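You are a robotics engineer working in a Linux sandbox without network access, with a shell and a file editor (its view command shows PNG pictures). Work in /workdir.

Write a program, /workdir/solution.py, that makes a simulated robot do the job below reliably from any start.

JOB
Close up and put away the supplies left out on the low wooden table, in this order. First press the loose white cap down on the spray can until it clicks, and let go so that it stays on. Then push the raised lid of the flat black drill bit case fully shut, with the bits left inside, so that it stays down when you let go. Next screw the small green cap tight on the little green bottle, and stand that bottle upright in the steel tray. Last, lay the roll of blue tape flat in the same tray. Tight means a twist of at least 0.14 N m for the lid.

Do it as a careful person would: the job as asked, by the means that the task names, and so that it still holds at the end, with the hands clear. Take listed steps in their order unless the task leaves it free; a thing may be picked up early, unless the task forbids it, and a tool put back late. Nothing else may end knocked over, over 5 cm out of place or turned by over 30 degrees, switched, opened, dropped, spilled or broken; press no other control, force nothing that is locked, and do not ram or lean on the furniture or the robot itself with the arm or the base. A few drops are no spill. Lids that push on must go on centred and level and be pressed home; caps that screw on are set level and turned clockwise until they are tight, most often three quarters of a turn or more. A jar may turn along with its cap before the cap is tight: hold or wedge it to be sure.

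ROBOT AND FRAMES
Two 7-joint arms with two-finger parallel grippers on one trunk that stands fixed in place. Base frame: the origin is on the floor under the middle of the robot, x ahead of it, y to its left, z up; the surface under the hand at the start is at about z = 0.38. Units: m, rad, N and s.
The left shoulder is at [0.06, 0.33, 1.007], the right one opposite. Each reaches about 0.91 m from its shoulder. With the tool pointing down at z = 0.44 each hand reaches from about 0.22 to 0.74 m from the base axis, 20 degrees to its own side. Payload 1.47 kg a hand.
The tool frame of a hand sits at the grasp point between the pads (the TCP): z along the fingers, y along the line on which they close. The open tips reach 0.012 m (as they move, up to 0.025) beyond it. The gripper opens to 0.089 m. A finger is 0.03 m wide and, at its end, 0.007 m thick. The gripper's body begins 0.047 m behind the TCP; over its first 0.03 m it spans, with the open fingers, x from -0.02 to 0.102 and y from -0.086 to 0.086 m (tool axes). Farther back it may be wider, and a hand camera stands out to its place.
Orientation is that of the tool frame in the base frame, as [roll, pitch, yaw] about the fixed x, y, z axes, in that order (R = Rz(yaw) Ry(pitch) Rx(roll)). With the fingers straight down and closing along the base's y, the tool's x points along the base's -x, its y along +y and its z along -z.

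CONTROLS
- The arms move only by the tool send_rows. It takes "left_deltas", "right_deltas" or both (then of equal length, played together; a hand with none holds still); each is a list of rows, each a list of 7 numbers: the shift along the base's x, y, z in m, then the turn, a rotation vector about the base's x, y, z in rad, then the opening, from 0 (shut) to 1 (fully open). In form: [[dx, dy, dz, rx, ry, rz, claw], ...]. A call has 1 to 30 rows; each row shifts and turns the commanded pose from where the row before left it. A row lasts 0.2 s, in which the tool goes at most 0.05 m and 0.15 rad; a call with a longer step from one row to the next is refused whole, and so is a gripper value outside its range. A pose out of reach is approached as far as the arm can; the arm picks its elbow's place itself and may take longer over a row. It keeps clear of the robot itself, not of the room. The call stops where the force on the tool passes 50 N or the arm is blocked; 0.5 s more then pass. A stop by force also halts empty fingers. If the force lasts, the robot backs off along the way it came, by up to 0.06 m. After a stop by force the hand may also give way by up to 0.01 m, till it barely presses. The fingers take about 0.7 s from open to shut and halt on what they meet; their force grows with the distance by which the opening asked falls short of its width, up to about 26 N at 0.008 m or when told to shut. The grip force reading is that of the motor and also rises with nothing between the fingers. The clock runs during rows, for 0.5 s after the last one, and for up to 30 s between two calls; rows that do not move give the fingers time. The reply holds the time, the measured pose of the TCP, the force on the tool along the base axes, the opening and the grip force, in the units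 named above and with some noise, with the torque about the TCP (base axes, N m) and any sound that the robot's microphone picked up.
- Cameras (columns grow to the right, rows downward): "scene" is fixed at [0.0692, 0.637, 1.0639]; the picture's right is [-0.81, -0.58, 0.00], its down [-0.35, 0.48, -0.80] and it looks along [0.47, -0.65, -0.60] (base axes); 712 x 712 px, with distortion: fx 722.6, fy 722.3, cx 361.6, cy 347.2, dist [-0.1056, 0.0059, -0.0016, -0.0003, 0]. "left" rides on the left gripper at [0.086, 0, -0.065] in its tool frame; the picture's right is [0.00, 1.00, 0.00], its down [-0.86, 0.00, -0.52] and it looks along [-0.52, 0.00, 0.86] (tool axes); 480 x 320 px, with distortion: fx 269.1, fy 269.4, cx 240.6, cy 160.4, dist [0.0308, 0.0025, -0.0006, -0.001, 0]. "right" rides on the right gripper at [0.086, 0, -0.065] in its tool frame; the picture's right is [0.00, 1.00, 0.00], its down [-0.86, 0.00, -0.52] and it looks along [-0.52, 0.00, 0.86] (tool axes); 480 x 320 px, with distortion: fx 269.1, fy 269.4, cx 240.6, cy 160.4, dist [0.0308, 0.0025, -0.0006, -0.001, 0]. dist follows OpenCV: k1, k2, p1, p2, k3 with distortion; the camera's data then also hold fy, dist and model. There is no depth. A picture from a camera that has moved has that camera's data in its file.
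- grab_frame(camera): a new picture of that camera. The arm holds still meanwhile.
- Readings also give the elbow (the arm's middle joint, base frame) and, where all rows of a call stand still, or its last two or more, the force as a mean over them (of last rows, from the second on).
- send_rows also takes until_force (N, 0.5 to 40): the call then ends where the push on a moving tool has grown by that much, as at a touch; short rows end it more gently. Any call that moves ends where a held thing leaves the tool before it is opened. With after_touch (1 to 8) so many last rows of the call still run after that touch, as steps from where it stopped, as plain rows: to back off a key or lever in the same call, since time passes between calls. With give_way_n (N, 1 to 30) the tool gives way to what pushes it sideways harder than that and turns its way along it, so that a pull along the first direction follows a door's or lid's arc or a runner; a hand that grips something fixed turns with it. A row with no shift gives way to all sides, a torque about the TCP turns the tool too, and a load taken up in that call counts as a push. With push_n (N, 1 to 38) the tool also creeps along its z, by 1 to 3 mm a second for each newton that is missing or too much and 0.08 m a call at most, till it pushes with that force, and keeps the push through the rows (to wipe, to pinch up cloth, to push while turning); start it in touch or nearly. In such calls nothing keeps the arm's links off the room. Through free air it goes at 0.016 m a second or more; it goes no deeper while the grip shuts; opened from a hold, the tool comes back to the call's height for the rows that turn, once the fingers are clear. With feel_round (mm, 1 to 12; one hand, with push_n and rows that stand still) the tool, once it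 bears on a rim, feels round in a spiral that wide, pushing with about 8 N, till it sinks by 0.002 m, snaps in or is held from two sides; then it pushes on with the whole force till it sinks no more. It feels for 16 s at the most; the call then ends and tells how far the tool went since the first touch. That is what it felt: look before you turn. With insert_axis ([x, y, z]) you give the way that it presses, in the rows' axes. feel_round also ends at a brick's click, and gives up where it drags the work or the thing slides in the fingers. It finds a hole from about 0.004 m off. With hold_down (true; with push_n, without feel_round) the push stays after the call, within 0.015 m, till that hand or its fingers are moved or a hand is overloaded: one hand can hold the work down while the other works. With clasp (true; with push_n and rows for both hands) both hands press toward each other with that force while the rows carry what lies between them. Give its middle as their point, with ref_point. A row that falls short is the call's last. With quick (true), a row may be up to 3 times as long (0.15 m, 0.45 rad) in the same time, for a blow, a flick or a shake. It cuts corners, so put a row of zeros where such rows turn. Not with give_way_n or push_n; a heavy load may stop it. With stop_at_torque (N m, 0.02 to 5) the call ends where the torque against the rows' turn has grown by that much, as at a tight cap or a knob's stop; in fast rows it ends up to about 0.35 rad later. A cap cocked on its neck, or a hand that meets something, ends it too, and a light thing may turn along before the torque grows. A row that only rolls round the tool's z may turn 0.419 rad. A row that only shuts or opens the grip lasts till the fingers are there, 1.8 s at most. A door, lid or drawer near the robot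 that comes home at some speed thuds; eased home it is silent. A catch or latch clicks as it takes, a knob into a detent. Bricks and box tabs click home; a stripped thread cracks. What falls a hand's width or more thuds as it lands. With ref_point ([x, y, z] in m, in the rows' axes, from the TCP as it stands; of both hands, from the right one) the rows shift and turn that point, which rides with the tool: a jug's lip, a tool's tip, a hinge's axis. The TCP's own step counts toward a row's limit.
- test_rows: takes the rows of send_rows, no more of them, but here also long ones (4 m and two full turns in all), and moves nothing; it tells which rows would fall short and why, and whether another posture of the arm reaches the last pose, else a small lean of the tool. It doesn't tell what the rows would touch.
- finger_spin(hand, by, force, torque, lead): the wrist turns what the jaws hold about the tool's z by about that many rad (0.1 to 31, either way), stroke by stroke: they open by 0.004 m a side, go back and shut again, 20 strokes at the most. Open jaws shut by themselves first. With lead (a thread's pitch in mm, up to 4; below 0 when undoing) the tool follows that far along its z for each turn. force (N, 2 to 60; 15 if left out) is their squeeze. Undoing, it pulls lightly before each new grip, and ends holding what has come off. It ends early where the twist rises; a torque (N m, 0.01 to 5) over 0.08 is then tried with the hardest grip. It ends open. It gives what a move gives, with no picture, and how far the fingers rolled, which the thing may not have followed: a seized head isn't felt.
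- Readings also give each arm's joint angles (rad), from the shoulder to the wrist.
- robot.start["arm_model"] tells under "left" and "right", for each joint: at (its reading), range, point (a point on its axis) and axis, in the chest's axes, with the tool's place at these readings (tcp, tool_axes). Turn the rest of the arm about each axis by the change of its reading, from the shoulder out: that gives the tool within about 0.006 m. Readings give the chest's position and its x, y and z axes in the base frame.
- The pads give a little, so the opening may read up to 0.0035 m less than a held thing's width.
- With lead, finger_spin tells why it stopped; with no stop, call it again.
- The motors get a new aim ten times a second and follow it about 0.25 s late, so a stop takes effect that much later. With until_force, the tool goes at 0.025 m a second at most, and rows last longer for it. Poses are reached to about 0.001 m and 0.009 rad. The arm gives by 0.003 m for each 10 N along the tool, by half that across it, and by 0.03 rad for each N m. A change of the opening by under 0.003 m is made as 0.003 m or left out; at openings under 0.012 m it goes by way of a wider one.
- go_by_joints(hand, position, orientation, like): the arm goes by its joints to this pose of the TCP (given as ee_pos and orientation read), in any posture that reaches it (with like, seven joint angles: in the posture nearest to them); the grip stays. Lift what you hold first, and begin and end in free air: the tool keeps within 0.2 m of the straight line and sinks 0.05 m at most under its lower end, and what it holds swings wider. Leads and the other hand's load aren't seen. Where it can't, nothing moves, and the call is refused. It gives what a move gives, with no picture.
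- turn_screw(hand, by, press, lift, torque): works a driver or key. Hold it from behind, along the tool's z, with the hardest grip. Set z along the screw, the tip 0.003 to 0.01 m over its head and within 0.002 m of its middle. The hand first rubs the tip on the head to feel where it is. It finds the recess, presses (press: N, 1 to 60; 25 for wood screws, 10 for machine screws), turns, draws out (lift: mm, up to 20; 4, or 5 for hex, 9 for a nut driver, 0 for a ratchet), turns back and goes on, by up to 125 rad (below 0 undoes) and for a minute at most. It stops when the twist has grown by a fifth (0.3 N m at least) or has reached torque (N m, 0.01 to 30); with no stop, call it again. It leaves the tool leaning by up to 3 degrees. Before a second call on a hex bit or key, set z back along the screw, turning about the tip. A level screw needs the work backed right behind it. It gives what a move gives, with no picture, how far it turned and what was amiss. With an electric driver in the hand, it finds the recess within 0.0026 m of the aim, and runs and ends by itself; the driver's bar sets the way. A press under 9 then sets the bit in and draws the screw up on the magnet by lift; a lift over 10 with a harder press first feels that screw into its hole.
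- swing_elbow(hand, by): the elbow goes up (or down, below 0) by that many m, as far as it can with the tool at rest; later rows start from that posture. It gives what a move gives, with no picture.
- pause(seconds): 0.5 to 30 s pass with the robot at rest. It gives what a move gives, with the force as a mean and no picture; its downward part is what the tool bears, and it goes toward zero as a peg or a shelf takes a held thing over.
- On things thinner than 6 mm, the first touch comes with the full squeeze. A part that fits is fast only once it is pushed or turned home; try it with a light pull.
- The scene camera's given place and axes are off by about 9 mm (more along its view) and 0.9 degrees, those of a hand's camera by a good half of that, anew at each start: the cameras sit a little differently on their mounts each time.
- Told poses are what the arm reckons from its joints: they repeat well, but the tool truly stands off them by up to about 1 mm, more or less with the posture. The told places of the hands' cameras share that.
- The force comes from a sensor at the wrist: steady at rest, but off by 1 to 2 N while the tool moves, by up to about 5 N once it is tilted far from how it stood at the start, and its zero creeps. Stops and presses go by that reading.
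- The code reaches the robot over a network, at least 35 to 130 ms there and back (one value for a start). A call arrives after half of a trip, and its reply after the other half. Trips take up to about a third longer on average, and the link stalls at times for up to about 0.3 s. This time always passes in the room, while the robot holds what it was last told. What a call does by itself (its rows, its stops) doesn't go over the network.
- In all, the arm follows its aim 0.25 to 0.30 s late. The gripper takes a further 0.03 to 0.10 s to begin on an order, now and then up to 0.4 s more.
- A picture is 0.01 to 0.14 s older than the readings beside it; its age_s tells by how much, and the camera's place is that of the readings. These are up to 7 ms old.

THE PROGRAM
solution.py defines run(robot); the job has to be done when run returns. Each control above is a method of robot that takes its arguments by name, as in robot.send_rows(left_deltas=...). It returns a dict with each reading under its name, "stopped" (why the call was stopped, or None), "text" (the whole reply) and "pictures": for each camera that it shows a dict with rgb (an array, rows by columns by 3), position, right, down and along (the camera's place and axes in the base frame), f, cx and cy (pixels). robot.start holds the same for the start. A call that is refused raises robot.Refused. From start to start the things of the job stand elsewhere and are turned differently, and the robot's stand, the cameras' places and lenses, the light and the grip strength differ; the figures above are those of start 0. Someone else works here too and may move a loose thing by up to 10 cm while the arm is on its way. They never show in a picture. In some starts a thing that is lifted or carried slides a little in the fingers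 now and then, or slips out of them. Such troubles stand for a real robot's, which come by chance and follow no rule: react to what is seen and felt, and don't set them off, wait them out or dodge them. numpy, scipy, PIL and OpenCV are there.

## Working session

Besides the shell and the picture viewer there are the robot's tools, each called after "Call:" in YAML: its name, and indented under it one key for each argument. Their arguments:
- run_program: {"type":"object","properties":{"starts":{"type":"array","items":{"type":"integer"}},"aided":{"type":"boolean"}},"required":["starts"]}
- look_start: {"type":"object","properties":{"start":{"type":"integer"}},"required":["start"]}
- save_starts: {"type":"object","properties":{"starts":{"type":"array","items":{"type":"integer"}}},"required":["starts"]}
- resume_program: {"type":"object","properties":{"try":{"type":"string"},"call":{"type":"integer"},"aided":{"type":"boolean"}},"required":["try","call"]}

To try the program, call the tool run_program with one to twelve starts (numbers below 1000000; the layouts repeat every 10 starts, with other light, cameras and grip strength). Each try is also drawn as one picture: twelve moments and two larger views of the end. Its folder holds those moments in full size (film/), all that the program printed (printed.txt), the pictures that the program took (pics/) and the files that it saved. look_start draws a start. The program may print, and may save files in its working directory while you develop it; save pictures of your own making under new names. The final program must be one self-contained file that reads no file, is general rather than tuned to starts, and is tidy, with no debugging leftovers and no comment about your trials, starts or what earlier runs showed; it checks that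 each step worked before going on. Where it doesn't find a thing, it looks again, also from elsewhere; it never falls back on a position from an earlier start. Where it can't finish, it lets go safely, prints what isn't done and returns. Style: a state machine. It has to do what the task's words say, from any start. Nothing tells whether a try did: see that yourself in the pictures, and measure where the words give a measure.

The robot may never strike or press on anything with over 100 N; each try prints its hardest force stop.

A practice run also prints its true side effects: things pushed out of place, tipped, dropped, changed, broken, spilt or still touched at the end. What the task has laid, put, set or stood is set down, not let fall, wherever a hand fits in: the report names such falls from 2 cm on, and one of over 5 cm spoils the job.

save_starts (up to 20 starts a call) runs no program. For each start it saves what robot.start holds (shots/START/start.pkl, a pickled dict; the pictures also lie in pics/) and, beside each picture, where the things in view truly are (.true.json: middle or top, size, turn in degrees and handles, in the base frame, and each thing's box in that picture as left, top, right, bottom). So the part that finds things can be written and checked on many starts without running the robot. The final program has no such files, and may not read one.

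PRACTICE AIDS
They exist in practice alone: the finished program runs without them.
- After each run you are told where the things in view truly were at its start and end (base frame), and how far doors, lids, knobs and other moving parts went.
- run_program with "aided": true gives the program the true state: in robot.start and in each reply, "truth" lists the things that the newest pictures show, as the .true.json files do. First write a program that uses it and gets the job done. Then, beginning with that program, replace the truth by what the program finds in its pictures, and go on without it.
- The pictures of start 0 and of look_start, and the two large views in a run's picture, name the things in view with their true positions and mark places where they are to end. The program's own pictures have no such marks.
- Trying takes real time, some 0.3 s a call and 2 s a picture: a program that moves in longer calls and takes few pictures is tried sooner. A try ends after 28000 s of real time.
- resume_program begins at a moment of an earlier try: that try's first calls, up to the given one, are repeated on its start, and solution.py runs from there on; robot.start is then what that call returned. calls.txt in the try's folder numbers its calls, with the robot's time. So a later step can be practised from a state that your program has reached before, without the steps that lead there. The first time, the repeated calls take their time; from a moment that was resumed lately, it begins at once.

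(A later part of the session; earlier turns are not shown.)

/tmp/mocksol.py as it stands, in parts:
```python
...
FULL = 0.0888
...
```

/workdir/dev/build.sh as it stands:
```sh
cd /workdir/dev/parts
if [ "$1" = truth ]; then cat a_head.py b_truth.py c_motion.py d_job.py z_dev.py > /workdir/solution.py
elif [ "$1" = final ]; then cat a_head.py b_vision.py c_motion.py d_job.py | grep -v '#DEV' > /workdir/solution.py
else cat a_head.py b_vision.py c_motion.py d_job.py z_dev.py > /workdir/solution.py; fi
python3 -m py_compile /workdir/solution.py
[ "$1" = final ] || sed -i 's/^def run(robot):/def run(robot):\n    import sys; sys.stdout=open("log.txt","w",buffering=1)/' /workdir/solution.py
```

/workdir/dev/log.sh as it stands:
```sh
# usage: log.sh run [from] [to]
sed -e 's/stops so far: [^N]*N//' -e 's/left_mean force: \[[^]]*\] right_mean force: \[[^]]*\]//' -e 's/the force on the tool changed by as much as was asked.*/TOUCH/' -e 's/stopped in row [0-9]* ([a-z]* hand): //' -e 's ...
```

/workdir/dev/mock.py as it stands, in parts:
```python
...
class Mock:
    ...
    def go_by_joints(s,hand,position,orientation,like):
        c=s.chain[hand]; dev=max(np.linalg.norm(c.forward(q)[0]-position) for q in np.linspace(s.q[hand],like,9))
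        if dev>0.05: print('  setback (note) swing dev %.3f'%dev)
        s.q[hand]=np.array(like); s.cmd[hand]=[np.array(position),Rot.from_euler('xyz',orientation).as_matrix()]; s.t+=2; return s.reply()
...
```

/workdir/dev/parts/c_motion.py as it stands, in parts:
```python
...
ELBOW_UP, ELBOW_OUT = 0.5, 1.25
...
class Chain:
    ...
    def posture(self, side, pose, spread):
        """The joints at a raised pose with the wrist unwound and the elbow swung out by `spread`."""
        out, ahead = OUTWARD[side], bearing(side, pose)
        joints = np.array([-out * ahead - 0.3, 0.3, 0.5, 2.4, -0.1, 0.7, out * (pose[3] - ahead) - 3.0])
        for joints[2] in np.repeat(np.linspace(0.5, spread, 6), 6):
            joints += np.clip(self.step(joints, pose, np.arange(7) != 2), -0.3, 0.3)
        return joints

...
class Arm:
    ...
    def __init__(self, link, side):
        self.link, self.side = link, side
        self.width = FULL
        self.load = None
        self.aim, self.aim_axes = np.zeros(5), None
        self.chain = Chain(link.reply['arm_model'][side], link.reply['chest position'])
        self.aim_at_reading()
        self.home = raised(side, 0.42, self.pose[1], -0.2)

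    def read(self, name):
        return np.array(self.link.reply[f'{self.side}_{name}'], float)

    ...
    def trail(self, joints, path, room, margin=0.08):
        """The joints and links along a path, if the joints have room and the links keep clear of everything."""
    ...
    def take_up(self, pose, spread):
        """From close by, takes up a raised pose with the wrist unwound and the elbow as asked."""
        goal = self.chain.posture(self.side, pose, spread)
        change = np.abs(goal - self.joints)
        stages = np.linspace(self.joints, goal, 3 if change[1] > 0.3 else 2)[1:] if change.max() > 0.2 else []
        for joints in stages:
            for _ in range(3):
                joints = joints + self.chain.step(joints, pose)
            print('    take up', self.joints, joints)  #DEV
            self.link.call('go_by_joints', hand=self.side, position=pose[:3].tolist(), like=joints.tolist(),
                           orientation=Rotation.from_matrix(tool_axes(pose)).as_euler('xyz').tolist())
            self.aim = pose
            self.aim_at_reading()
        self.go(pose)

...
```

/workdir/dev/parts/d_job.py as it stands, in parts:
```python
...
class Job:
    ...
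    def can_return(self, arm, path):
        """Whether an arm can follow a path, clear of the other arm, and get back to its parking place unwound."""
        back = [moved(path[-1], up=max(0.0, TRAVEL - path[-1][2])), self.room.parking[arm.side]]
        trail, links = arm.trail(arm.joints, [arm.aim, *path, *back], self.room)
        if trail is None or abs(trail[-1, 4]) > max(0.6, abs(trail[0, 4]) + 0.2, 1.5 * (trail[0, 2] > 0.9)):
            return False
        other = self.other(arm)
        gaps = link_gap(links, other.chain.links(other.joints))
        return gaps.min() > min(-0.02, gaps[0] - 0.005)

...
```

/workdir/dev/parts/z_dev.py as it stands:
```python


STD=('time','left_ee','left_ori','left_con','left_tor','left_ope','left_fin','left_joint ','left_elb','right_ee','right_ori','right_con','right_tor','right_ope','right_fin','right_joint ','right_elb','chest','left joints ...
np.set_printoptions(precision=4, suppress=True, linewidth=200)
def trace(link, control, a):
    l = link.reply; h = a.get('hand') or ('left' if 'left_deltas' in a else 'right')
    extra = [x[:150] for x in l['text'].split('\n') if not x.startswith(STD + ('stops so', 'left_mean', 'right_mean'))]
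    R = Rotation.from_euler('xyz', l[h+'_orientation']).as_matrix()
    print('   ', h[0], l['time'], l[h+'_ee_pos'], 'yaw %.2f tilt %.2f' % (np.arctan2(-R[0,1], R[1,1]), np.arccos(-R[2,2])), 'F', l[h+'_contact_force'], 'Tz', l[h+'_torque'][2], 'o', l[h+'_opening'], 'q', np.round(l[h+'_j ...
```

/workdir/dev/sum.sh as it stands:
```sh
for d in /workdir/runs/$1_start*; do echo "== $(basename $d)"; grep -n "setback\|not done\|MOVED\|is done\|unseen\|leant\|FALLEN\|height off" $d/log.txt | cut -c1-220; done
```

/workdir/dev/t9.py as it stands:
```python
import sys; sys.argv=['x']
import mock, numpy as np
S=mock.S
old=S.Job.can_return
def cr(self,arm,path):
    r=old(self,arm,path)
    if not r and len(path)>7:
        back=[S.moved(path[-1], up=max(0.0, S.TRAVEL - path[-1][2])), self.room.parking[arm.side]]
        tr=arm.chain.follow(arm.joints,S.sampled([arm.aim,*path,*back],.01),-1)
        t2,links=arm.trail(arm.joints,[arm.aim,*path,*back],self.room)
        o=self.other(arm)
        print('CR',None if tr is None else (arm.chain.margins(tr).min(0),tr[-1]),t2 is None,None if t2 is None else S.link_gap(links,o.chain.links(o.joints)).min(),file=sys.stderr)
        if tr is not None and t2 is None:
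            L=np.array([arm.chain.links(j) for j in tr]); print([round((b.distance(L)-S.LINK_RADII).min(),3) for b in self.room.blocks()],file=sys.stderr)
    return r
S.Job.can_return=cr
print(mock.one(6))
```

```bash
cd /workdir/dev; sed -i 's/len(path)>7/len(path)>5/; s/mock.one(6)/mock.one(8)/' t9.py; python3 t9.py 2>&1 | head -8 | cut -c1-300; grep -n -B14 "setback" /tmp/mock8.txt | head -22 | cut -c1-200
```

```text
CR (array([2.2107, 0.456 , 1.6974, 0.6948, 2.1053, 1.8663, 1.1416]), array([-0.8436,  0.6255,  1.3569,  2.4643, -0.949 ,  0.782 , -1.9127])) False 0.028184493499059625
CR (array([2.2022, 0.456 , 1.6862, 0.6983, 2.0785, 2.1758, 1.1588]), array([-0.8522,  0.6539,  1.3681,  2.4608, -0.9758,  0.8042, -1.8955])) False 0.02925324158085487
CR (array([2.2046, 0.456 , 1.6895, 0.6972, 2.0865, 2.1753, 1.1537]), array([-0.8497,  0.6453,  1.3648,  2.4618, -0.9679,  0.7975, -1.9006])) False 0.028869050949279072
CR (array([2.2074, 0.456 , 1.6931, 0.6961, 2.0951, 2.0873, 1.1482]), array([-0.8469,  0.6361,  1.3612,  2.463 , -0.9592,  0.7903, -1.9061])) False 0.028452162235760768
CR (array([2.2134, 0.456 , 1.7008, 0.6937, 2.1132, 1.7162, 1.1365]), array([-0.8409,  0.6172,  1.3536,  2.4653, -0.941 ,  0.7757, -1.9179])) False 0.027646623780555067
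CR (array([2.2078, 0.456 , 1.6937, 0.6959, 2.0964, 1.995 , 1.1473]), array([-0.8465,  0.6348,  1.3607,  2.4631, -0.9579,  0.7892, -1.907 ])) False 0.028389308824237257
CR (array([2.213 , 0.456 , 1.7002, 0.6939, 2.112 , 1.7695, 1.1373]), array([-0.8414,  0.6185,  1.3541,  2.4652, -0.9423,  0.7767, -1.9171])) False 0.027865833794856597
CR (array([2.205 , 0.456 , 1.69  , 0.6971, 2.0876, 2.1753, 1.153 ]), array([-0.8493,  0.6441,  1.3643,  2.462 , -0.9667,  0.7965, -1.9013])) False 0.02886814206397264
88-    r 97.1 [0.4309, -0.1289, 0.4557] yaw -0.12 tilt 0.87 F [0, 0, 0] Tz 0 o 0.0888 q [0.2, 1.4, 0.4, 2.0, -2.6, 1.3, -0.2] 
89-    r 97.8 [0.4309, -0.1289, 0.4557] yaw -0.12 tilt 0.87 F [0, 0, 0] Tz 0 o 0.044 q [0.2, 1.4, 0.4, 2.0, -2.6, 1.3, -0.2] 
90-fetch green cap
91-    try green cap left cost 0.92 [0.57   0.05   0.4085 3.     0.    ]
92-    l 103.1 [0.5585, 0.0554, 0.6492] yaw 2.77 tilt 0.02 F [0, 0, 0] Tz 0 o 0.0888 q [0.0, 1.0, 0.5, 1.7, -0.7, 0.6, 0.6] 
93-    l 104.0 [0.57, 0.05, 0.64] yaw 3.00 tilt 0.00 F [0, 0, 0] Tz 0 o 0.0888 q [0.1, 1.0, 0.5, 1.7, -0.7, 0.6, 0.8] 
94-    l 105.5 [0.57, 0.05, 0.4785] yaw 3.00 tilt 0.00 F [0, 0, 0] Tz 0 o 0.0888 q [0.2, 1.4, 0.3, 1.3, -0.7, 0.5, 0.8] 
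95-    l 106.2 [0.57, 0.05, 0.4435] yaw 3.00 tilt 0.00 F [0, 0, 0] Tz 0 o 0.052000000000000005 q [0.2, 1.6, 0.3, 1.2, -0.7, 0.5, 0.7] 
96-    l 108.3 [0.57, 0.05, 0.4085] yaw 3.00 tilt 0.00 F [0, 0, 0] Tz 0 o 0.052000000000000005 q [0.3, 1.7, 0.3, 1.0, -0.7, 0.5, 0.7] 
97-    l 109.0 [0.57, 0.05, 0.4085] yaw 3.00 tilt 0.00 F [0, 0, np.float64(1.887379141862766e-13)] Tz 0 o 0.028 q [0.3, 1.7, 0.3, 1.0, -0.7, 0.5, 0.7] 
98-    l 109.9 [0.57, 0.05, 0.4335] yaw 3.00 tilt 0.00 F [0, 0, 0] Tz 0 o 0.028 q [0.2, 1.6, 0.3, 1.1, -0.7, 0.5, 0.7] 
99-seat green cap
100-    in hand green cap change [-0.  0. -0.] tilt 0
101-    try bottle left cost 0.00 [ 0.44   -0.13    0.5265  2.6261  0.    ]
102:  setback: no clear way to the bottle
```

```bash
cd /workdir/dev; python3 - <<'E'
p='parts/d_job.py'; s=open(p).read()
s=s.replace("abs(trail[-1, 4]) > max(0.6, abs(trail[0, 4]) + 0.2, 1.5 * (trail[0, 2] > 0.9))","abs(trail[-1, 4]) > 1.2 * arm.spread")
open(p,'w').write(s)
p='parts/c_motion.py'; s=open(p).read()
s=s.replace("        self.width = FULL\n        self.load = None\n","        self.width, self.spread = FULL, ELBOW_UP\n        self.load = None\n")
s=s.replace("        goal = self.chain.posture(self.side, pose, spread)\n","        goal, self.spread = self.chain.posture(self.side, pose, spread), spread\n")
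open(p,'w').write(s)
E
sed -i 's/if dev>0.05:/if dev>0.06:/' mock.py; OMP_NUM_THREADS=1 timeout 570 python3 mock.py 0 50 | cut -c1-200 | awk '{ if ($2!="DONE" || $0 ~ /setback/) print; else n++ } END {print n, "clean"}'; sh build.sh truth
```

```text
50 clean
```

Call:
run_program:
  starts: [27,28,21,25,26,20]
  aided: true

```text
start 27: the program ran to its end; ended at 322 s after 243 calls; force stops 0; side effects: none; picture: runs/020_start27/film.png
truly, at the start (base frame, m): spray can middle [0.46, -0.164, 0.469], turned -158.0 degrees; drill bit case lid middle [0.545, 0.11, 0.428], turned to 100.0 degrees (shut 0.0, open 120.0); empty oil bottle middle [0.726, 0.166, 0.444], turned -2.0 degrees; bolt dish top [0.374, 0.085, 0.384], turned 81.0 degrees; insulating tape middle [0.43, 0.22, 0.389], turned -90.0 degrees; drill bit middle [0.496, 0.12, 0.387], turned -90.0 degrees; job sheet middle [0.556, 0.235, 0.381], its own corners [[0.511, 0.314, 0.38], [0.466, 0.219, 0.381], [0.601, 0.157, 0.38], [0.645, 0.252, 0.38]], 100% lying open; drill bit middle [0.51, 0.115, 0.387], turned -90.0 degrees; box bolt middle [0.335, 0.101, 0.39], turned 46.0 degrees; drill bit case middle [0.51, 0.11, 0.39], turned -90.0 degrees; lid middle [0.57, 0.35, 0.388], turned -90.0 degrees; drill bit middle [0.524, 0.11, 0.387], turned -90.0 degrees; parts tray middle [0.374, 0.085, 0.392], turned 81.0 degrees; box bolt middle [0.327, 0.051, 0.39], turned 46.0 degrees; lid middle [0.28, -0.07, 0.406], turned -90.0 degrees
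truly, at the end (base frame, m): spray can middle [0.46, -0.164, 0.469], turned -158.0 degrees; drill bit case lid middle [0.512, 0.109, 0.403], turned to -0.0 degrees (shut 0.0, open 120.0); empty oil bottle middle [0.377, 0.041, 0.448], turned 8.0 degrees; bolt dish top [0.374, 0.085, 0.384], turned 81.0 degrees; insulating tape middle [0.38, 0.121, 0.393], turned 47.0 degrees; lid middle [0.46, -0.164, 0.553], turned 4.0 degrees; lid middle [0.377, 0.041, 0.508], turned 44.0 degrees
truly, parts that move: drill bit case lid turns from 0 (shut) to 120 (open) degrees: 100 at the start, -0 to 100 on the way, -0 at the end

start 28: the program ran to its end; ended at 505 s after 395 calls; force stops 0; side effects: none; picture: runs/020_start28/film.png
truly, at the start (base frame, m): spray can middle [0.598, -0.285, 0.469], turned -28.0 degrees; drill bit case lid middle [0.545, -0.19, 0.428], turned to 100.0 degrees (shut 0.0, open 120.0); empty oil bottle middle [0.726, -0.116, 0.444], turned 1.0 degrees; bolt dish top [0.361, -0.234, 0.384], turned 147.0 degrees; insulating tape middle [0.395, -0.079, 0.389], turned -21.0 degrees; lid middle [0.57, 0.05, 0.388], turned -90.0 degrees; job sheet middle [0.556, -0.064, 0.381], its own corners [[0.511, 0.014, 0.38], [0.466, -0.081, 0.381], [0.6, -0.143, 0.38], [0.645, -0.048, 0.38]], 100% lying open; drill bit middle [0.496, -0.18, 0.387], turned -90.0 degrees; drill bit middle [0.51, -0.185, 0.387], turned -90.0 degrees; drill bit middle [0.524, -0.19, 0.387], turned -90.0 degrees; drill bit case middle [0.51, -0.19, 0.39], turned -90.0 degrees; box bolt middle [0.372, -0.291, 0.39], turned 112.0 degrees; lid middle [0.28, -0.37, 0.406], turned -90.0 degrees; box bolt middle [0.331, -0.263, 0.39], turned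 112.0 degrees; parts tray middle [0.361, -0.234, 0.392], turned 147.0 degrees
truly, at the end (base frame, m): spray can middle [0.599, -0.284, 0.469], turned -28.0 degrees; drill bit case lid middle [0.511, -0.19, 0.403], turned to -0.0 degrees (shut 0.0, open 120.0); empty oil bottle middle [0.441, -0.127, 0.444], turned -1.0 degrees; bolt dish top [0.361, -0.234, 0.384], turned 147.0 degrees; insulating tape middle [0.395, -0.079, 0.389], turned -21.0 degrees; lid middle [0.599, -0.284, 0.553], turned 39.0 degrees; box bolt middle [0.372, -0.291, 0.39], turned 112.0 degrees; lid middle [0.521, 0.009, 0.388], turned 9.0 degrees; box bolt middle [0.331, -0.263, 0.39], turned 112.0 degrees
truly, parts that move: drill bit case lid turns from 0 (shut) to 120 (open) degrees: 100 at the start, -0 to 100 on the way, -0 at the end

start 21: the program ran to its end; ended at 278 s after 212 calls; force stops 0; side effects: none; picture: runs/020_start21/film.png
truly, at the start (base frame, m): spray can middle [0.518, -0.203, 0.469], turned -45.0 degrees; drill bit case lid middle [0.545, 0.01, 0.428], turned to 100.0 degrees (shut 0.0, open 120.0); empty oil bottle middle [0.678, -0.028, 0.444], turned 129.0 degrees; bolt dish top [0.311, -0.003, 0.384], turned 83.0 degrees; insulating tape middle [0.43, 0.12, 0.389], turned -90.0 degrees; lid middle [0.28, -0.17, 0.406], turned -90.0 degrees; lid middle [0.57, 0.25, 0.388], turned -90.0 degrees; job sheet middle [0.556, 0.135, 0.381], its own corners [[0.511, 0.214, 0.38], [0.466, 0.119, 0.381], [0.6, 0.057, 0.38], [0.645, 0.152, 0.38]], 100% lying open; box bolt middle [0.265, -0.038, 0.39], turned 48.0 degrees; parts tray middle [0.311, -0.003, 0.392], turned 83.0 degrees; drill bit case middle [0.51, 0.01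, 0.39], turned -90.0 degrees
truly, at the end (base frame, m): spray can middle [0.518, -0.203, 0.469], turned -45.0 degrees; drill bit case lid middle [0.511, 0.009, 0.403], turned to -0.0 degrees (shut 0.0, open 120.0); empty oil bottle middle [0.315, -0.049, 0.448], turned 118.0 degrees; bolt dish top [0.311, -0.003, 0.384], turned 83.0 degrees; insulating tape middle [0.316, 0.032, 0.393], turned 142.0 degrees; lid middle [0.518, -0.203, 0.553], turned 13.0 degrees; lid middle [0.315, -0.049, 0.508], turned 21.0 degrees
truly, parts that move: drill bit case lid turns from 0 (shut) to 120 (open) degrees: 100 at the start, -0 to 100 on the way, -0 at the end

start 25: the program ran to its end; ended at 316 s after 255 calls; force stops 0; side effects: none; picture: runs/020_start25/film.png
truly, at the start (base frame, m): spray can middle [0.597, -0.023, 0.469], turned -78.0 degrees; drill bit case lid middle [0.545, 0.06, 0.428], turned to 100.0 degrees (shut 0.0, open 120.0); empty oil bottle middle [0.656, 0.16, 0.444], turned 107.0 degrees; bolt dish top [0.356, 0.036, 0.384], turned 92.0 degrees; insulating tape middle [0.43, 0.17, 0.389], turned -90.0 degrees; lid middle [0.57, 0.3, 0.388], turned -90.0 degrees; job sheet middle [0.556, 0.185, 0.381], its own corners [[0.511, 0.264, 0.38], [0.466, 0.169, 0.381], [0.601, 0.107, 0.38], [0.645, 0.202, 0.38]], 100% lying open; drill bit middle [0.496, 0.07, 0.387], turned -90.0 degrees; drill bit middle [0.51, 0.065, 0.387], turned -90.0 degrees; seat lock hook middle [0.35, 0.69, 0.724], slid to -0.0 (shut 0.0, open 0.012); drill bit middle [0.524, 0.06, 0.387], turned -90.0 degrees; drill bit case middle [0.51, 0.06, 0.39], turned -90.0 degrees; parts tray middle [0.356, 0.036, 0.392], turned 92.0 degrees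; box bolt middle [0.314, 0.044, 0.39], turned 57.0 degrees
truly, at the end (base frame, m): spray can middle [0.596, -0.022, 0.469], turned -78.0 degrees; drill bit case lid middle [0.511, 0.059, 0.403], turned to -0.0 degrees (shut 0.0, open 120.0); empty oil bottle middle [0.367, -0.008, 0.448], turned 101.0 degrees; insulating tape middle [0.356, 0.071, 0.393], turned 56.0 degrees; seat lock hook middle [0.35, 0.69, 0.724], slid to -0.0 (shut 0.0, open 0.012); lid middle [0.367, -0.008, 0.508], turned 48.0 degrees; lid middle [0.596, -0.022, 0.553], turned -2.0 degrees
truly, parts that move: drill bit case lid turns from 0 (shut) to 120 (open) degrees: 100 at the start, -0 to 100 on the way, -0 at the end; seat lock hook slides from 0 (shut) to 12 (open) mm: -0 at the start, -0 to -0 on the way, -0 at the end

start 26: the program ran to its end; ended at 221 s after 185 calls; force stops 0; side effects: none; picture: runs/020_start26/film.png
truly, at the start (base frame, m): spray can middle [0.498, -0.139, 0.469], turned 89.0 degrees; drill bit case lid middle [0.545, 0.01, 0.428], turned to 100.0 degrees (shut 0.0, open 120.0); empty oil bottle middle [0.685, 0.08, 0.444], turned 95.0 degrees; bolt dish top [0.29, -0.02, 0.384], turned -91.0 degrees; insulating tape middle [0.419, 0.006, 0.389], turned -74.0 degrees; lid middle [0.28, -0.17, 0.406], turned -90.0 degrees; box bolt middle [0.331, -0.03, 0.39], turned -126.0 degrees; parts tray middle [0.29, -0.02, 0.392], turned -91.0 degrees; drill bit case middle [0.51, 0.01, 0.39], turned -90.0 degrees; box bolt middle [0.332, 0.02, 0.39], turned -126.0 degrees; drill bit middle [0.524, 0.01, 0.387], turned -90.0 degrees; drill bit middle [0.51, 0.015, 0.387], turned -90.0 degrees; drill bit middle [0.496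, 0.02, 0.387], turned -90.0 degrees; lid middle [0.57, 0.25, 0.388], turned -90.0 degrees; job sheet middle [0.556, 0.135, 0.381], its own corners [[0.511, 0.214, 0.38], [0.466, 0.119, 0.381], [0.6, 0.057, 0.38], [0.645, 0.152, 0.38]], 100% lying open
truly, at the end (base frame, m): spray can middle [0.498, -0.139, 0.469], turned 89.0 degrees; drill bit case lid middle [0.545, 0.01, 0.428], turned to 100.0 degrees (shut 0.0, open 120.0); empty oil bottle middle [0.685, 0.08, 0.444], turned 95.0 degrees; bolt dish top [0.29, -0.02, 0.384], turned -91.0 degrees; insulating tape middle [0.419, 0.006, 0.389], turned -74.0 degrees; seat lock hook middle [0.35, 0.64, 0.724], slid to -0.0 (shut 0.0, open 0.012); lid middle [0.281, -0.17, 0.406], turned -92.0 degrees; lid middle [0.57, 0.25, 0.388], turned -90.0 degrees
truly, parts that move: drill bit case lid turns from 0 (shut) to 120 (open) degrees: 100 at the start, 100 to 100 on the way, 100 at the end; seat lock hook slides from 0 (shut) to 12 (open) mm: -0 at the start, -0 to -0 on the way, -0 at the end

start 20: the program ran to its end; ended at 197 s after 188 calls; force stops 0; side effects: green bottle is still touched; picture: runs/020_start20/film.png
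truly, at the start (base frame, m): spray can middle [0.383, -0.396, 0.469], turned 67.0 degrees; drill bit case lid middle [0.545, 0.01, 0.428], turned to 100.0 degrees (shut 0.0, open 120.0); empty oil bottle middle [0.7, 0.169, 0.444], turned -156.0 degrees; bolt dish top [0.311, 0.009, 0.384], turned -5.0 degrees; insulating tape middle [0.409, 0.137, 0.389], turned -175.0 degrees; lid middle [0.28, -0.17, 0.406], turned -90.0 degrees; lid middle [0.57, 0.25, 0.388], turned -90.0 degrees; job sheet middle [0.556, 0.135, 0.381], its own corners [[0.511, 0.214, 0.38], [0.466, 0.119, 0.381], [0.6, 0.057, 0.38], [0.645, 0.152, 0.38]], 100% lying open; drill bit case middle [0.51, 0.01, 0.39], turned -90.0 degrees; parts tray middle [0.311, 0.009, 0.392], turned -5.0 degrees; drill bit middle [0.524, 0.01, 0.387], turned -90.0 degrees; drill bit middle [0.51, 0.015, 0.387], turned -90.0 degrees; drill bit middle [0.496, 0.02, 0.387], turned -90.0 degrees; box bolt middle [0.324, 0.049, 0.39], turned -40.0 degrees
truly, at the end (base frame, m): spray can middle [0.383, -0.396, 0.469], turned 67.0 degrees; drill bit case lid middle [0.512, 0.008, 0.403], turned to -0.0 degrees (shut 0.0, open 120.0); empty oil bottle middle [0.461, -0.139, 0.444], turned 146.0 degrees; bolt dish top [0.311, 0.009, 0.384], turned -5.0 degrees; insulating tape middle [0.409, 0.137, 0.389], turned -175.0 degrees; lid middle [0.461, -0.139, 0.504], turned 33.0 degrees; drill bit case middle [0.512, 0.008, 0.39], turned -90.0 degrees; parts tray middle [0.311, 0.009, 0.392], turned -5.0 degrees; box bolt middle [0.324, 0.049, 0.39], turned -40.0 degrees; box bolt middle [0.274, 0.051, 0.39], turned 31.0 degrees; lid middle [0.383, -0.396, 0.553], turned 4.0 degrees; job sheet middle [0.556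, 0.135, 0.381], its own corners [[0.511, 0.214, 0.38], [0.466, 0.119, 0.381], [0.6, 0.057, 0.38], [0.645, 0.152, 0.38]], 100% lying open
truly, parts that move: drill bit case lid turns from 0 (shut) to 120 (open) degrees: 100 at the start, -0 to 100 on the way, -0 at the end
```

```bash
cd /workdir; sh dev/sum.sh 020
```

```text
== 020_start20
157:  setback: the left arm did not get through: out of reach
169:  setback: the left arm did not get through: out of reach
181:  setback: the left arm did not get through: out of reach
193:  setback: the left arm did not get through: out of reach
205:  setback: the left arm did not get through: out of reach
206:not done: the bottle does not stand in the tray
207:not done: the tape does not lie in the tray
== 020_start21
219:the job is done
== 020_start25
33:  setback: the white cap cannot be gripped
253:the job is done
== 020_start26
34:  setback: the white cap cannot be gripped
75:  setback: the white cap cannot be gripped
115:  setback: the white cap cannot be gripped
154:  setback: the white cap cannot be gripped
162:not done: the white cap is not on the can
163:not done: the white cap is not pressed home
164:not done: the drill bit case is not shut
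165:not done: the green cap is not tight on the bottle
166:not done: the bottle does not stand in the tray
167:not done: the tape does not lie in the tray
== 020_start27
85:    r 110.4 [0.4072, -0.1391, 0.752] yaw -0.03 tilt 0.23 F [0.1, -0.8, -0.2] Tz -0.02 o 0.0888 q [-0.7, 0.7, 1.1, 2.3, -0.7, 0.9, -2.1] the right forearm leant on something, up to 43 N stopped (right hand): the arm wa
86:    r 111.4 [0.4105, -0.14, 0.7527] yaw -0.05 tilt 0.23 F [-0.5, -0.7, -0.4] Tz -0.02 o 0.0888 q [-0.7, 0.7, 1.1, 2.3, -0.7, 0.9, -2.1] the right forearm leant on something, up to 21 N stopped in row 1 (right hand): t
87:  setback: the right arm did not get through: stopped in row 1 (right hand): the arm was blocked; the commanded pose is now the measured one
90:    r 113.4 [0.4091, -0.1397, 0.7531] yaw -0.04 tilt 0.23 F [-0.1, -0.8, 0.0] Tz -0.02 o 0.0888 q [-0.7, 0.7, 1.1, 2.3, -0.7, 0.9, -2.1] the right forearm leant on something, up to 9 N
91:    l 114.6 [0.39, 0.3599, 0.7796] yaw 0.65 tilt 0.00 F [-0.2, -0.1, -0.4] Tz 0.0 o 0.0888 q [-1.8, 0.4, 1.6, 2.7, -0.8, 0.6, -2.0] the right forearm leant on something, up to 15 N
92:    l 115.7 [0.3902, 0.3601, 0.7799] yaw 0.65 tilt 0.00 F [0.0, -0.1, -0.2] Tz 0.0 o 0.0888 q [-1.8, 0.4, 1.6, 2.7, -0.8, 0.6, -2.0] the right forearm leant on something, up to 14 N
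93:    r 117.1 [0.3891, -0.2402, 0.7804] yaw -0.28 tilt 0.00 F [-0.5, 0.4, 0.0] Tz 0.01 o 0.0888 q [-1.4, 0.4, 1.6, 2.7, -0.8, 0.6, -2.0] the right forearm leant on something, up to 13 N
121:    r 146.2 [0.4101, -0.1393, 0.7543] yaw -0.04 tilt 0.23 F [0.2, -0.4, 0.2] Tz -0.02 o 0.0888 q [-0.7, 0.7, 1.1, 2.3, -0.7, 0.9, -2.1] the right forearm leant on something, up to 35 N stopped (right hand): the arm w
199:    r 252.7 [0.4237, -0.1435, 0.7668] yaw -0.06 tilt 0.20 F [0.2, -0.2, 0.5] Tz -0.02 o 0.0888 q [-0.7, 0.7, 1.1, 2.3, -0.7, 0.9, -2.2] the right forearm leant on something, up to 36 N hardest press of base, trunk or
252:the job is done
== 020_start28
116:  setback: no clear way to the bottle
206:  setback: no clear way to the bottle
295:  setback: no clear way to the bottle
385:  setback: no clear way to the bottle
421:not done: the green cap is not tight on the bottle
422:not done: the bottle does not stand in the tray
423:not done: the tape does not lie in the tray
```

```bash
cd /workdir; sh dev/log.sh 020_start26 12 34 | cut -c1-260; echo; sh dev/log.sh 020_start28 100 116; echo; sh dev/log.sh 020_start20 148 158 | cut -c1-330; grep -n "leant" runs/020_start27/log.txt | sed -n '1p;$p' | cut -c100-500;  sh dev/log.sh 020_start27 80 85
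```

```text
12 fetch white cap
13 l 15.9 [0.3912,0.2994,0.7801] yaw 0.46 tilt 0.01 F [-0.2,0.2,0.0] Tz 0.0 o 0.0888 q [-0.3,-0.1,0.4,2.7,0.0,0.4,-2.6]
14 try white cap right cost 1.18 [ 0.28  -0.17   0.418 -1.8    0.15 ]
15 r 18.2 [0.2801,-0.17,0.6393] yaw -1.80 tilt 0.15 F [0.1,-0.1,-0.6] Tz 0.0 o 0.0888 q [1.0,0.5,-0.2,2.7,0.4,0.0,-0.9]
16 r 19.7 [0.2793,-0.1698,0.4871] yaw -1.80 tilt 0.15 F [-0.3,-0.5,0.1] Tz 0.01 o 0.0888 q [0.8,1.1,0.0,2.4,0.4,-0.3,-0.9]
17 r 23.5 [0.2806,-0.1699,0.417] yaw -1.80 tilt 0.15 F [-0.2,0.3,-0.5] Tz 0.02 o 0.0888 q [0.8,1.4,0.0,2.2,0.3,-0.3,-0.9]
18 r 25.4 [0.2806,-0.1697,0.4178] yaw -1.80 tilt 0.15 F [0.4,0.0,2.6] Tz 0.02 o 0.058 q [0.8,1.4,0.0,2.2,0.3,-0.3,-0.9]
19 r 26.6 [0.2798,-0.17,0.4169] yaw -1.80 tilt 0.15 F [-0.4,-0.4,-0.3] Tz 0.02 o 0.0888 q [0.8,1.4,0.0,2.2,0.3,-0.3,-0.9]
20 r 27.8 [0.2795,-0.1698,0.487] yaw -1.80 tilt 0.15 F [-0.3,0.0,-0.5] Tz 0.01 o 0.0888 q [0.8,1.1,0.0,2.4,0.3,-0.3,-0.9]
21 try white cap right cost 1.11 [ 0.28  -0.17   0.418 -1.8    0.15 ]
22 r 29.2 [0.2808,-0.1696,0.4868] yaw -1.80 tilt 0.15 F [-0.5,-0.2,-0.5] Tz 0.02 o 0.0888 q [0.8,1.1,0.0,2.4,0.3,-0.3,-0.9]
23 r 32.8 [0.2818,-0.1697,0.4159] yaw -1.80 tilt 0.15 F [-0.2,-0.5,-0.3] Tz 0.01 o 0.0888 q [0.8,1.4,0.0,2.2,0.3,-0.3,-0.9]
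24 r 33.8 [0.2805,-0.17,0.4177] yaw -1.80 tilt 0.15 F [-0.4,0.1,-0.5] Tz 0.02 o 0.0888 q [0.8,1.4,0.0,2.2,0.3,-0.3,-0.9]
25 r 35.8 [0.2805,-0.17,0.418] yaw -1.80 tilt 0.15 F [-0.4,0.3,0.3] Tz 0.02 o 0.058 q [0.8,1.4,0.0,2.2,0.3,-0.3,-0.9]
26 r 37.0 [0.2805,-0.17,0.418] yaw -1.80 tilt 0.15 F [-0.3,0.1,-0.3] Tz 0.01 o 0.0888 q [0.8,1.4,0.0,2.2,0.3,-0.3,-0.9]
27 r 38.2 [0.2802,-0.1701,0.4878] yaw -1.80 tilt 0.15 F [-0.4,0.1,-1.1] Tz 0.02 o 0.0888 q [0.8,1.1,0.0,2.4,0.3,-0.3,-0.9]
28 try white cap right cost 1.09 [ 0.281 -0.17   0.418 -1.8    0.15 ]
29 r 39.6 [0.2804,-0.17,0.4875] yaw -1.80 tilt 0.15 F [-0.5,0.0,-0.8] Tz 0.01 o 0.0888 q [0.8,1.1,0.0,2.4,0.3,-0.3,-0.9]
30 r 43.2 [0.2792,-0.1703,0.4171] yaw -1.80 tilt 0.15 F [-0.6,0.1,-0.5] Tz 0.02 o 0.0888 q [0.8,1.4,0.0,2.2,0.3,-0.3,-0.8]
31 r 45.1 [0.2794,-0.1702,0.4175] yaw -1.80 tilt 0.15 F [-0.4,-0.3,-0.3] Tz 0.02 o 0.0575 q [0.8,1.4,0.0,2.2,0.3,-0.3,-0.8]
32 r 46.4 [0.2794,-0.1702,0.4175] yaw -1.80 tilt 0.15 F [-0.3,-0.5,-0.7] Tz 0.01 o 0.0888 q [0.8,1.4,0.0,2.2,0.3,-0.3,-0.8]
33 r 47.5 [0.2793,-0.1699,0.4873] yaw -1.80 tilt 0.15 F [-0.2,0.2,-0.5] Tz 0.01 o 0.0888 q [0.8,1.1,-0.0,2.4,0.3,-0.3,-0.8]
34 setback: the white cap cannot be gripped

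100 l 138.7 [0.5709,0.0498,0.4443] yaw 2.84 tilt 0.01 F [0.9,0.4,-0.3] Tz -0.01 o 0.0522 q [0.3,1.6,0.3,1.2,-0.6,0.5,0.5]
101 l 141.8 [0.5685,0.0494,0.4076] yaw 2.84 tilt 0.01 F [0.8,0.4,-0.4] Tz 0.0 o 0.0522 q [0.3,1.7,0.3,1.0,-0.6,0.5,0.5]
102 l 142.8 [0.5699,0.0506,0.4088] yaw 2.84 tilt 0.01 F [0.7,0.7,-0.5] Tz -0.01 o 0.0522 q [0.3,1.7,0.3,1.0,-0.6,0.5,0.5]
103 l 144.1 [0.5696,0.0505,0.4086] yaw 2.84 tilt 0.01 F [0.7,0.7,-0.5] Tz -0.01 o 0.0273 q [0.3,1.7,0.3,1.0,-0.6,0.5,0.5]
104 l 145.2 [0.5698,0.0506,0.4337] yaw 2.84 tilt 0.01 F [0.7,0.4,-0.3] Tz -0.01 o 0.0273 q [0.3,1.6,0.3,1.1,-0.6,0.5,0.5]
105 seat green cap
106 in hand green cap change [0.0003 0.0004 0.0002] tilt 0
107 try bottle left cost 0.00 [ 0.44   -0.13    0.5265  2.4761  0.    ]
108 test: left hand would fall short: row 3,4,5 (row 3: the arm would meet the other arm; short by 0.017 m and 0.017 rad; no clear posture reaches the last pose from here; it doe
109 test: left hand would fall short: row 3,4 (row 3: the arm would meet the other arm; short by 0.014 m and 0.017 rad; no clear posture reaches the last pose from here; it does w
110 test: left hand would fall short: row 3,4 (row 3: the arm would meet the other arm; short by 0.012 m and 0.017 rad; no clear posture reaches the last pose from here; it does w
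111 test: left hand would fall short: row 3,4,5 (row 3: the arm would meet the other arm; short by 0.015 m and 0.017 rad; no clear posture reaches the last pose from here; it doe
112 test: left hand would fall short: row 3,4 (row 3: the arm would meet the other arm; short by 0.013 m and 0.017 rad; no clear posture reaches the last pose from here; it does w
113 test: left hand would fall short: row 3,4,5 (row 3: the arm would meet the other arm; short by 0.018 m and 0.035 rad; no clear posture reaches the last pose from here; it doe
114 test: left hand would fall short: row 3,4,5 (row 3: the arm would meet the other arm; short by 0.018 m and 0.017 rad; no clear posture reaches the last pose from here; it doe
115 test: left hand would fall short: row 3,4 (row 3: the arm would meet the other arm; short by 0.012 m and 0.017 rad; no clear posture reaches the last pose from here; it does w
116 setback: no clear way to the bottle

148 test: left hand would fall short: row 1,2 (row 1: the arm would meet the other arm; short by 0.043 m and 0.0 rad; another posture of the arm reaches the last pose)
149 test: left hand would fall short: row 1,2 (row 1: the arm would meet the other arm; short by 0.043 m and 0.0 rad; another posture of the arm reaches the last pose)
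150 test: left hand would fall short: row 1,2 (row 1: the arm would meet the other arm; short by 0.043 m and 0.0 rad; another posture of the arm reaches the last pose)
151 test: left hand would fall short: row 1,2 (row 1: the arm would meet the other arm; short by 0.043 m and 0.0 rad; another posture of the arm reaches the last pose)
152 test: left hand would fall short: row 1,2 (row 1: the arm would meet the other arm; short by 0.043 m and 0.0 rad; another posture of the arm reaches the last pose)
153 test: left hand would fall short: row 1,2,3,4,5 (row 1: the arm would meet the other arm; short by 0.043 m and 0.0 rad; another posture of the arm reaches the last pose)
154 test: left hand would fall short: row 1,2 (row 1: the arm would meet the other arm; short by 0.064 m and 0.0 rad; another posture of the arm reaches the last pose)
155 test: left hand would fall short: row 1,2,3,4,5 (row 1: the arm would meet the other arm; short by 0.043 m and 0.0 rad; another posture of the arm reaches the last pose)
156 l 186.9 [0.4622,-0.1383,0.5966] yaw 2.82 tilt 0.01 F [0.0,-0.3,-0.3] Tz 0.01 o 0.0403 q [0.6,1.2,0.3,1.4,-0.5,0.6,0.8] left hand out of reach,approached as far as the arm can: row 1 (row 1: the arm would meet t
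157 setback: the left arm did not get through: out of reach
158 recover
 [-0.7, 0.7, 1.1, 2.3, -0.7, 0.9, -2.1] the right forearm leant on something, up to 43 N stopped (right hand): the arm was blocked (forearm on something outside); the commanded pose is now the measured one
q [-0.7, 0.7, 1.1, 2.3, -0.7, 0.9, -2.2] the right forearm leant on something, up to 36 N hardest press of base, trunk or arm so far: 36 N stopped (right hand): the arm was blocked; the commanded pose is now the measured one
80 l 106.1 [0.4206,0.3601,0.7602] yaw 0.63 tilt 0.20 F [-0.1,-0.2,0.0] Tz 0.0 o 0.0888 q [-1.4,0.6,1.2,2.4,-0.7,0.8,-2.1]
81 r 107.3 [0.4196,-0.1412,0.7595] yaw -0.06 tilt 0.20 F [-0.3,-0.4,-0.2] Tz 0.0 o 0.0888 q [0.2,0.3,0.3,2.3,0.0,0.7,-2.7]
82 take up [ 0.187  0.302  0.255  2.323  0.028  0.702 -2.665] [-0.4154  0.4469  0.8457  2.3076 -0.3566  0.7443 -2.3787]
83 r 109.0 [0.4201,-0.1401,0.76] yaw -0.06 tilt 0.20 F [0.0,-0.7,-0.4] Tz -0.02 o 0.0888 q [-0.4,0.4,0.8,2.3,-0.4,0.7,-2.4]
84 take up [-0.415  0.447  0.846  2.307 -0.36   0.744 -2.379] [-0.7838  0.8625  1.25    2.2537 -0.8887  1.0053 -2.0084]
85 r 110.4 [0.4072,-0.1391,0.752] yaw -0.03 tilt 0.23 F [0.1,-0.8,-0.2] Tz -0.02 o 0.0888 q [-0.7,0.7,1.1,2.3,-0.7,0.9,-2.1] the right forearm leant on something,up to 43 N stopped (right hand): the arm was blocke
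```

View /workdir/runs/020_start27/film.png

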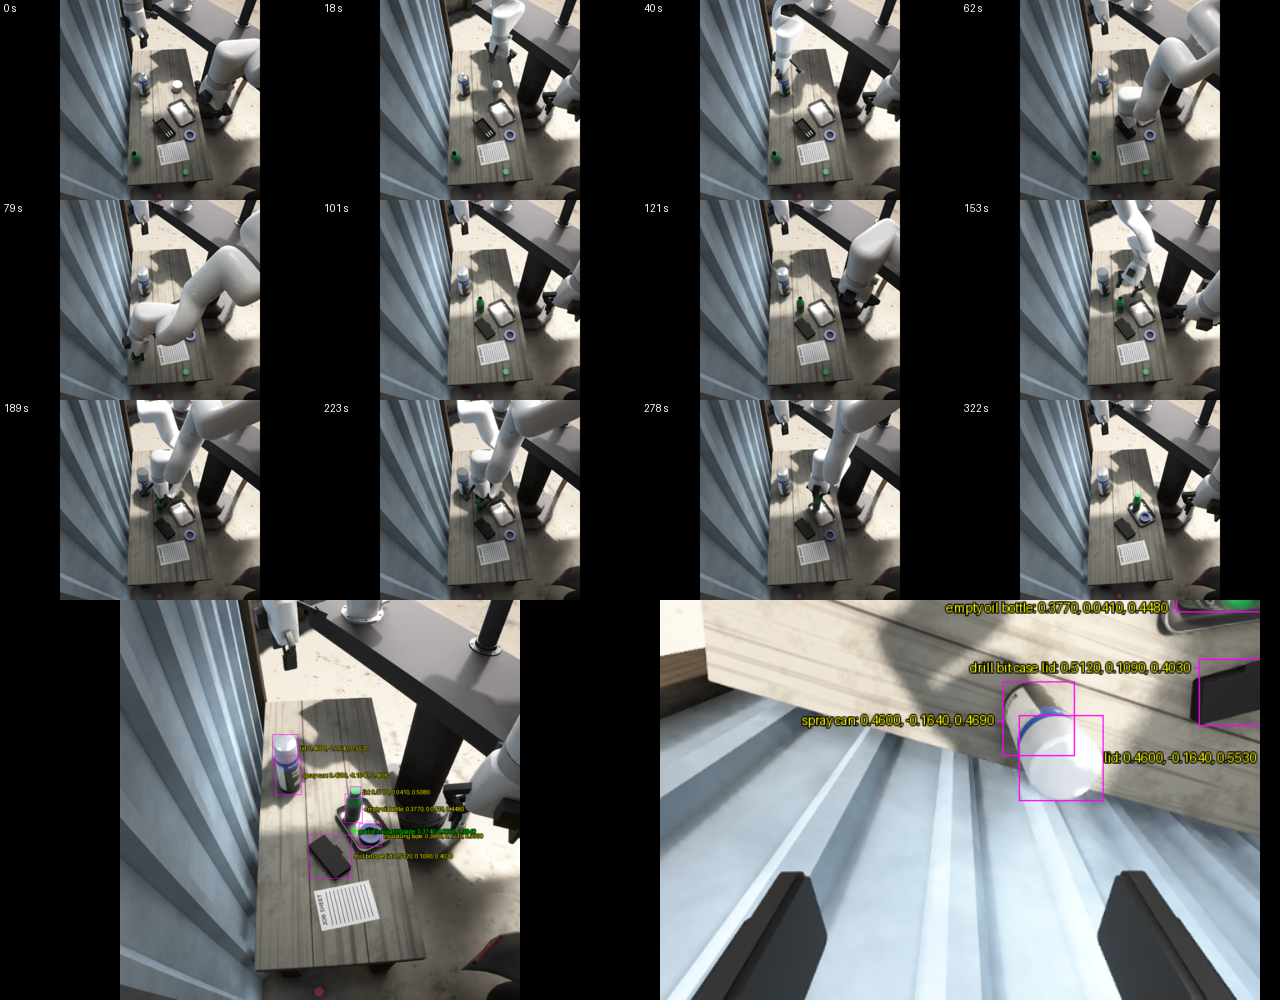

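```bash
cd /workdir; for s in 20 28 21 25 27; do grep -B1 "^fetch green" runs/020_start$s/log.txt | head -1 | cut -c1-160;  grep -A3 "^tighten" runs/020_start$s/log.txt | sed -n 3p | cut -c1-160; done; sh dev/log.sh 020_start20 96 116; sh dev/log.sh 020_start20 144 147; ls runs/020_start20/film
```

```text
    r 121.0 [0.4515, -0.137, 0.4543] yaw -0.16 tilt 0.96 F [-1.1, -0.1, 2.3] Tz 0.05 o 0.0436 q [0.3, 1.5, 0.4, 1.9, -2.6, 1.4, -0.2]
    l 146.3 [0.4609, -0.1387, 0.5255] yaw -2.90 tilt 0.01 F [0.1, 0.2, 0.0] Tz 0.01 o 0.0272 q [0.7, 1.3, 0.2, 1.3, -0.3, 0.6, 1.3]
    r 129.4 [0.4314, -0.1273, 0.4555] yaw -0.27 tilt 0.87 F [1.4, -0.8, -0.3] Tz 0.07 o 0.0423 q [0.3, 1.4, 0.4, 1.9, -2.4, 1.3, -0.2]
    r 119.7 [0.5695, 0.0188, 0.4559] yaw -0.01 tilt 0.87 F [0.1, 0.4, 0.2] Tz -0.03 o 0.0424 q [0.4, 1.6, 0.4, 1.3, -2.4, 0.9, -0.6]
    l 143.7 [0.5775, 0.0192, 0.5267] yaw -2.75 tilt 0.00 F [0.0, 0.2, 0.0] Tz 0.01 o 0.0273 q [0.4, 1.3, 0.1, 1.3, -0.3, 0.5, 1.1]
    r 169.6 [0.4298, -0.0602, 0.4555] yaw 0.17 tilt 0.86 F [-0.1, -0.2, -0.7] Tz 0.02 o 0.0425 q [0.2, 1.5, 0.4, 2.0, -2.8, 1.2, -0.4]
    l 192.6 [0.4383, -0.0589, 0.5261] yaw -2.57 tilt 0.00 F [-1.1, 0.5, 0.4] Tz -0.02 o 0.0274 q [0.7, 1.2, 0.1, 1.7, -0.2, 0.3, 1.5]
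    r 160.5 [0.4495, -0.0054, 0.4551] yaw 0.24 tilt 0.96 F [0.6, -0.8, 0.4] Tz 0.1 o 0.0425 q [0.5, 1.5, 0.3, 1.8, -2.7, 1.2, -0.3]
    l 185.8 [0.4596, -0.0026, 0.5258] yaw -2.50 tilt 0.00 F [0.1, -0.7, 0.1] Tz 0.0 o 0.0271 q [0.7, 1.1, 0.0, 1.8, -0.1, 0.2, 1.4]
96 l 129.1 [0.5691,0.2494,0.4424] yaw 2.99 tilt 0.01 F [0.1,-0.2,0.3] Tz 0.01 o 0.0517 q [-0.0,1.4,0.1,1.5,-0.5,0.2,0.4]
97 l 131.3 [0.5689,0.2496,0.4069] yaw 2.99 tilt 0.01 F [-0.2,-0.2,0.2] Tz 0.01 o 0.0517 q [-0.0,1.5,0.1,1.4,-0.5,0.2,0.3]
98 l 132.1 [0.5698,0.2497,0.4079] yaw 2.99 tilt 0.01 F [0.2,-0.5,0.5] Tz 0.01 o 0.0517 q [-0.0,1.5,0.1,1.4,-0.5,0.2,0.3]
99 l 133.4 [0.5699,0.2497,0.4079] yaw 2.99 tilt 0.01 F [0.2,-0.4,0.4] Tz 0.01 o 0.0272 q [-0.0,1.5,0.1,1.4,-0.5,0.2,0.3]
100 l 134.4 [0.5695,0.2503,0.4329] yaw 2.99 tilt 0.01 F [0.2,-0.3,-0.2] Tz 0.01 o 0.0272 q [-0.0,1.4,0.1,1.5,-0.6,0.2,0.4]
101 seat green cap
102 in hand green cap change [ 0.0007  0.001  -0.0006] tilt 0
103 try bottle left cost 0.00 [ 0.461  -0.138   0.5265  2.5881  0.    ]
104 l 139.2 [0.4605,-0.1393,0.5755] yaw -2.90 tilt 0.01 F [-0.3,-0.4,0.0] Tz 0.0 o 0.0272 q [0.7,1.2,0.1,1.4,-0.2,0.6,1.2]
105 truth green cap [0.461,-0.139,0.556] tilt 0
106 in hand green cap change [ 0.0007 -0.0004 -0.001 ] tilt 0
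107 l 140.3 [0.46,-0.1393,0.5438] yaw -2.90 tilt 0.01 F [-0.2,-0.2,0.3] Tz 0.0 o 0.0272 q [0.8,1.3,0.1,1.3,-0.2,0.6,1.2]
108 l 141.1 [0.4614,-0.1379,0.5445] yaw -2.90 tilt 0.01 F [-0.1,-0.1,-0.1] Tz 0.0 o 0.0272 q [0.7,1.3,0.1,1.3,-0.2,0.6,1.2]
109 l 143.1 [0.4613,-0.1387,0.5266] yaw -2.90 tilt 0.01 F [-0.6,-0.6,0.3] Tz 0.02 o 0.0272 q [0.7,1.3,0.2,1.3,-0.3,0.6,1.3] TOUCH
110 l 144.3 [0.4614,-0.1387,0.5266] yaw -2.90 tilt 0.01 F [-0.1,-0.7,0.0] Tz 0.01 o 0.0403 q [0.7,1.3,0.2,1.3,-0.3,0.6,1.3]
111 tighten
112 l 145.1 [0.4614,-0.1387,0.5266] yaw -2.90 tilt 0.01 F [-0.2,-0.7,0.0] Tz 0.01 o 0.0403 q [0.7,1.3,0.2,1.3,-0.3,0.6,1.3]
113 l 146.3 [0.4609,-0.1387,0.5255] yaw -2.90 tilt 0.01 F [0.1,0.2,0.0] Tz 0.01 o 0.0272 q [0.7,1.3,0.2,1.3,-0.3,0.6,1.3]
114 l 148.5 [0.461,-0.1388,0.525] yaw 2.59 tilt 0.01 F [0.3,2.2,-0.2] Tz 0.04 o 0.0272 q [0.6,1.4,0.3,1.2,-0.5,0.6,0.6]
115 screwed 0.80 twist 0.03 holder -0.03
116 l 149.5 [0.461,-0.1395,0.5267] yaw 2.59 tilt 0.01 F [0.1,-0.2,0.1] Tz 0.0 o 0.0403 q [0.6,1.4,0.3,1.2,-0.5,0.6,0.6]
144 l 183.2 [0.4619,-0.1388,0.5237] yaw 2.82 tilt 0.01 F [0.0,-0.5,-0.2] Tz 0.22 o 0.0272 q [0.6,1.4,0.3,1.2,-0.5,0.6,0.8]
145 screwed 4.57 twist 0.22 holder -0.20
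146 l 184.3 [0.4619,-0.1389,0.5236] yaw 2.82 tilt 0.01 F [-0.2,-0.2,0.1] Tz 0.01 o 0.0403 q [0.6,1.4,0.3,1.2,-0.5,0.6,0.8]
147 l 185.4 [0.4625,-0.1382,0.5938] yaw 2.82 tilt 0.01 F [0.4,-0.1,0.0] Tz 0.01 o 0.0403 q [0.6,1.2,0.3,1.4,-0.5,0.6,0.8]
00_0s.png
01_18s.png
02_32s.png
03_50s.png
04_68s.png
05_79s.png
06_96s.png
07_108s.png
08_133s.png
09_158s.png
10_177s.png
11_197s.png
```

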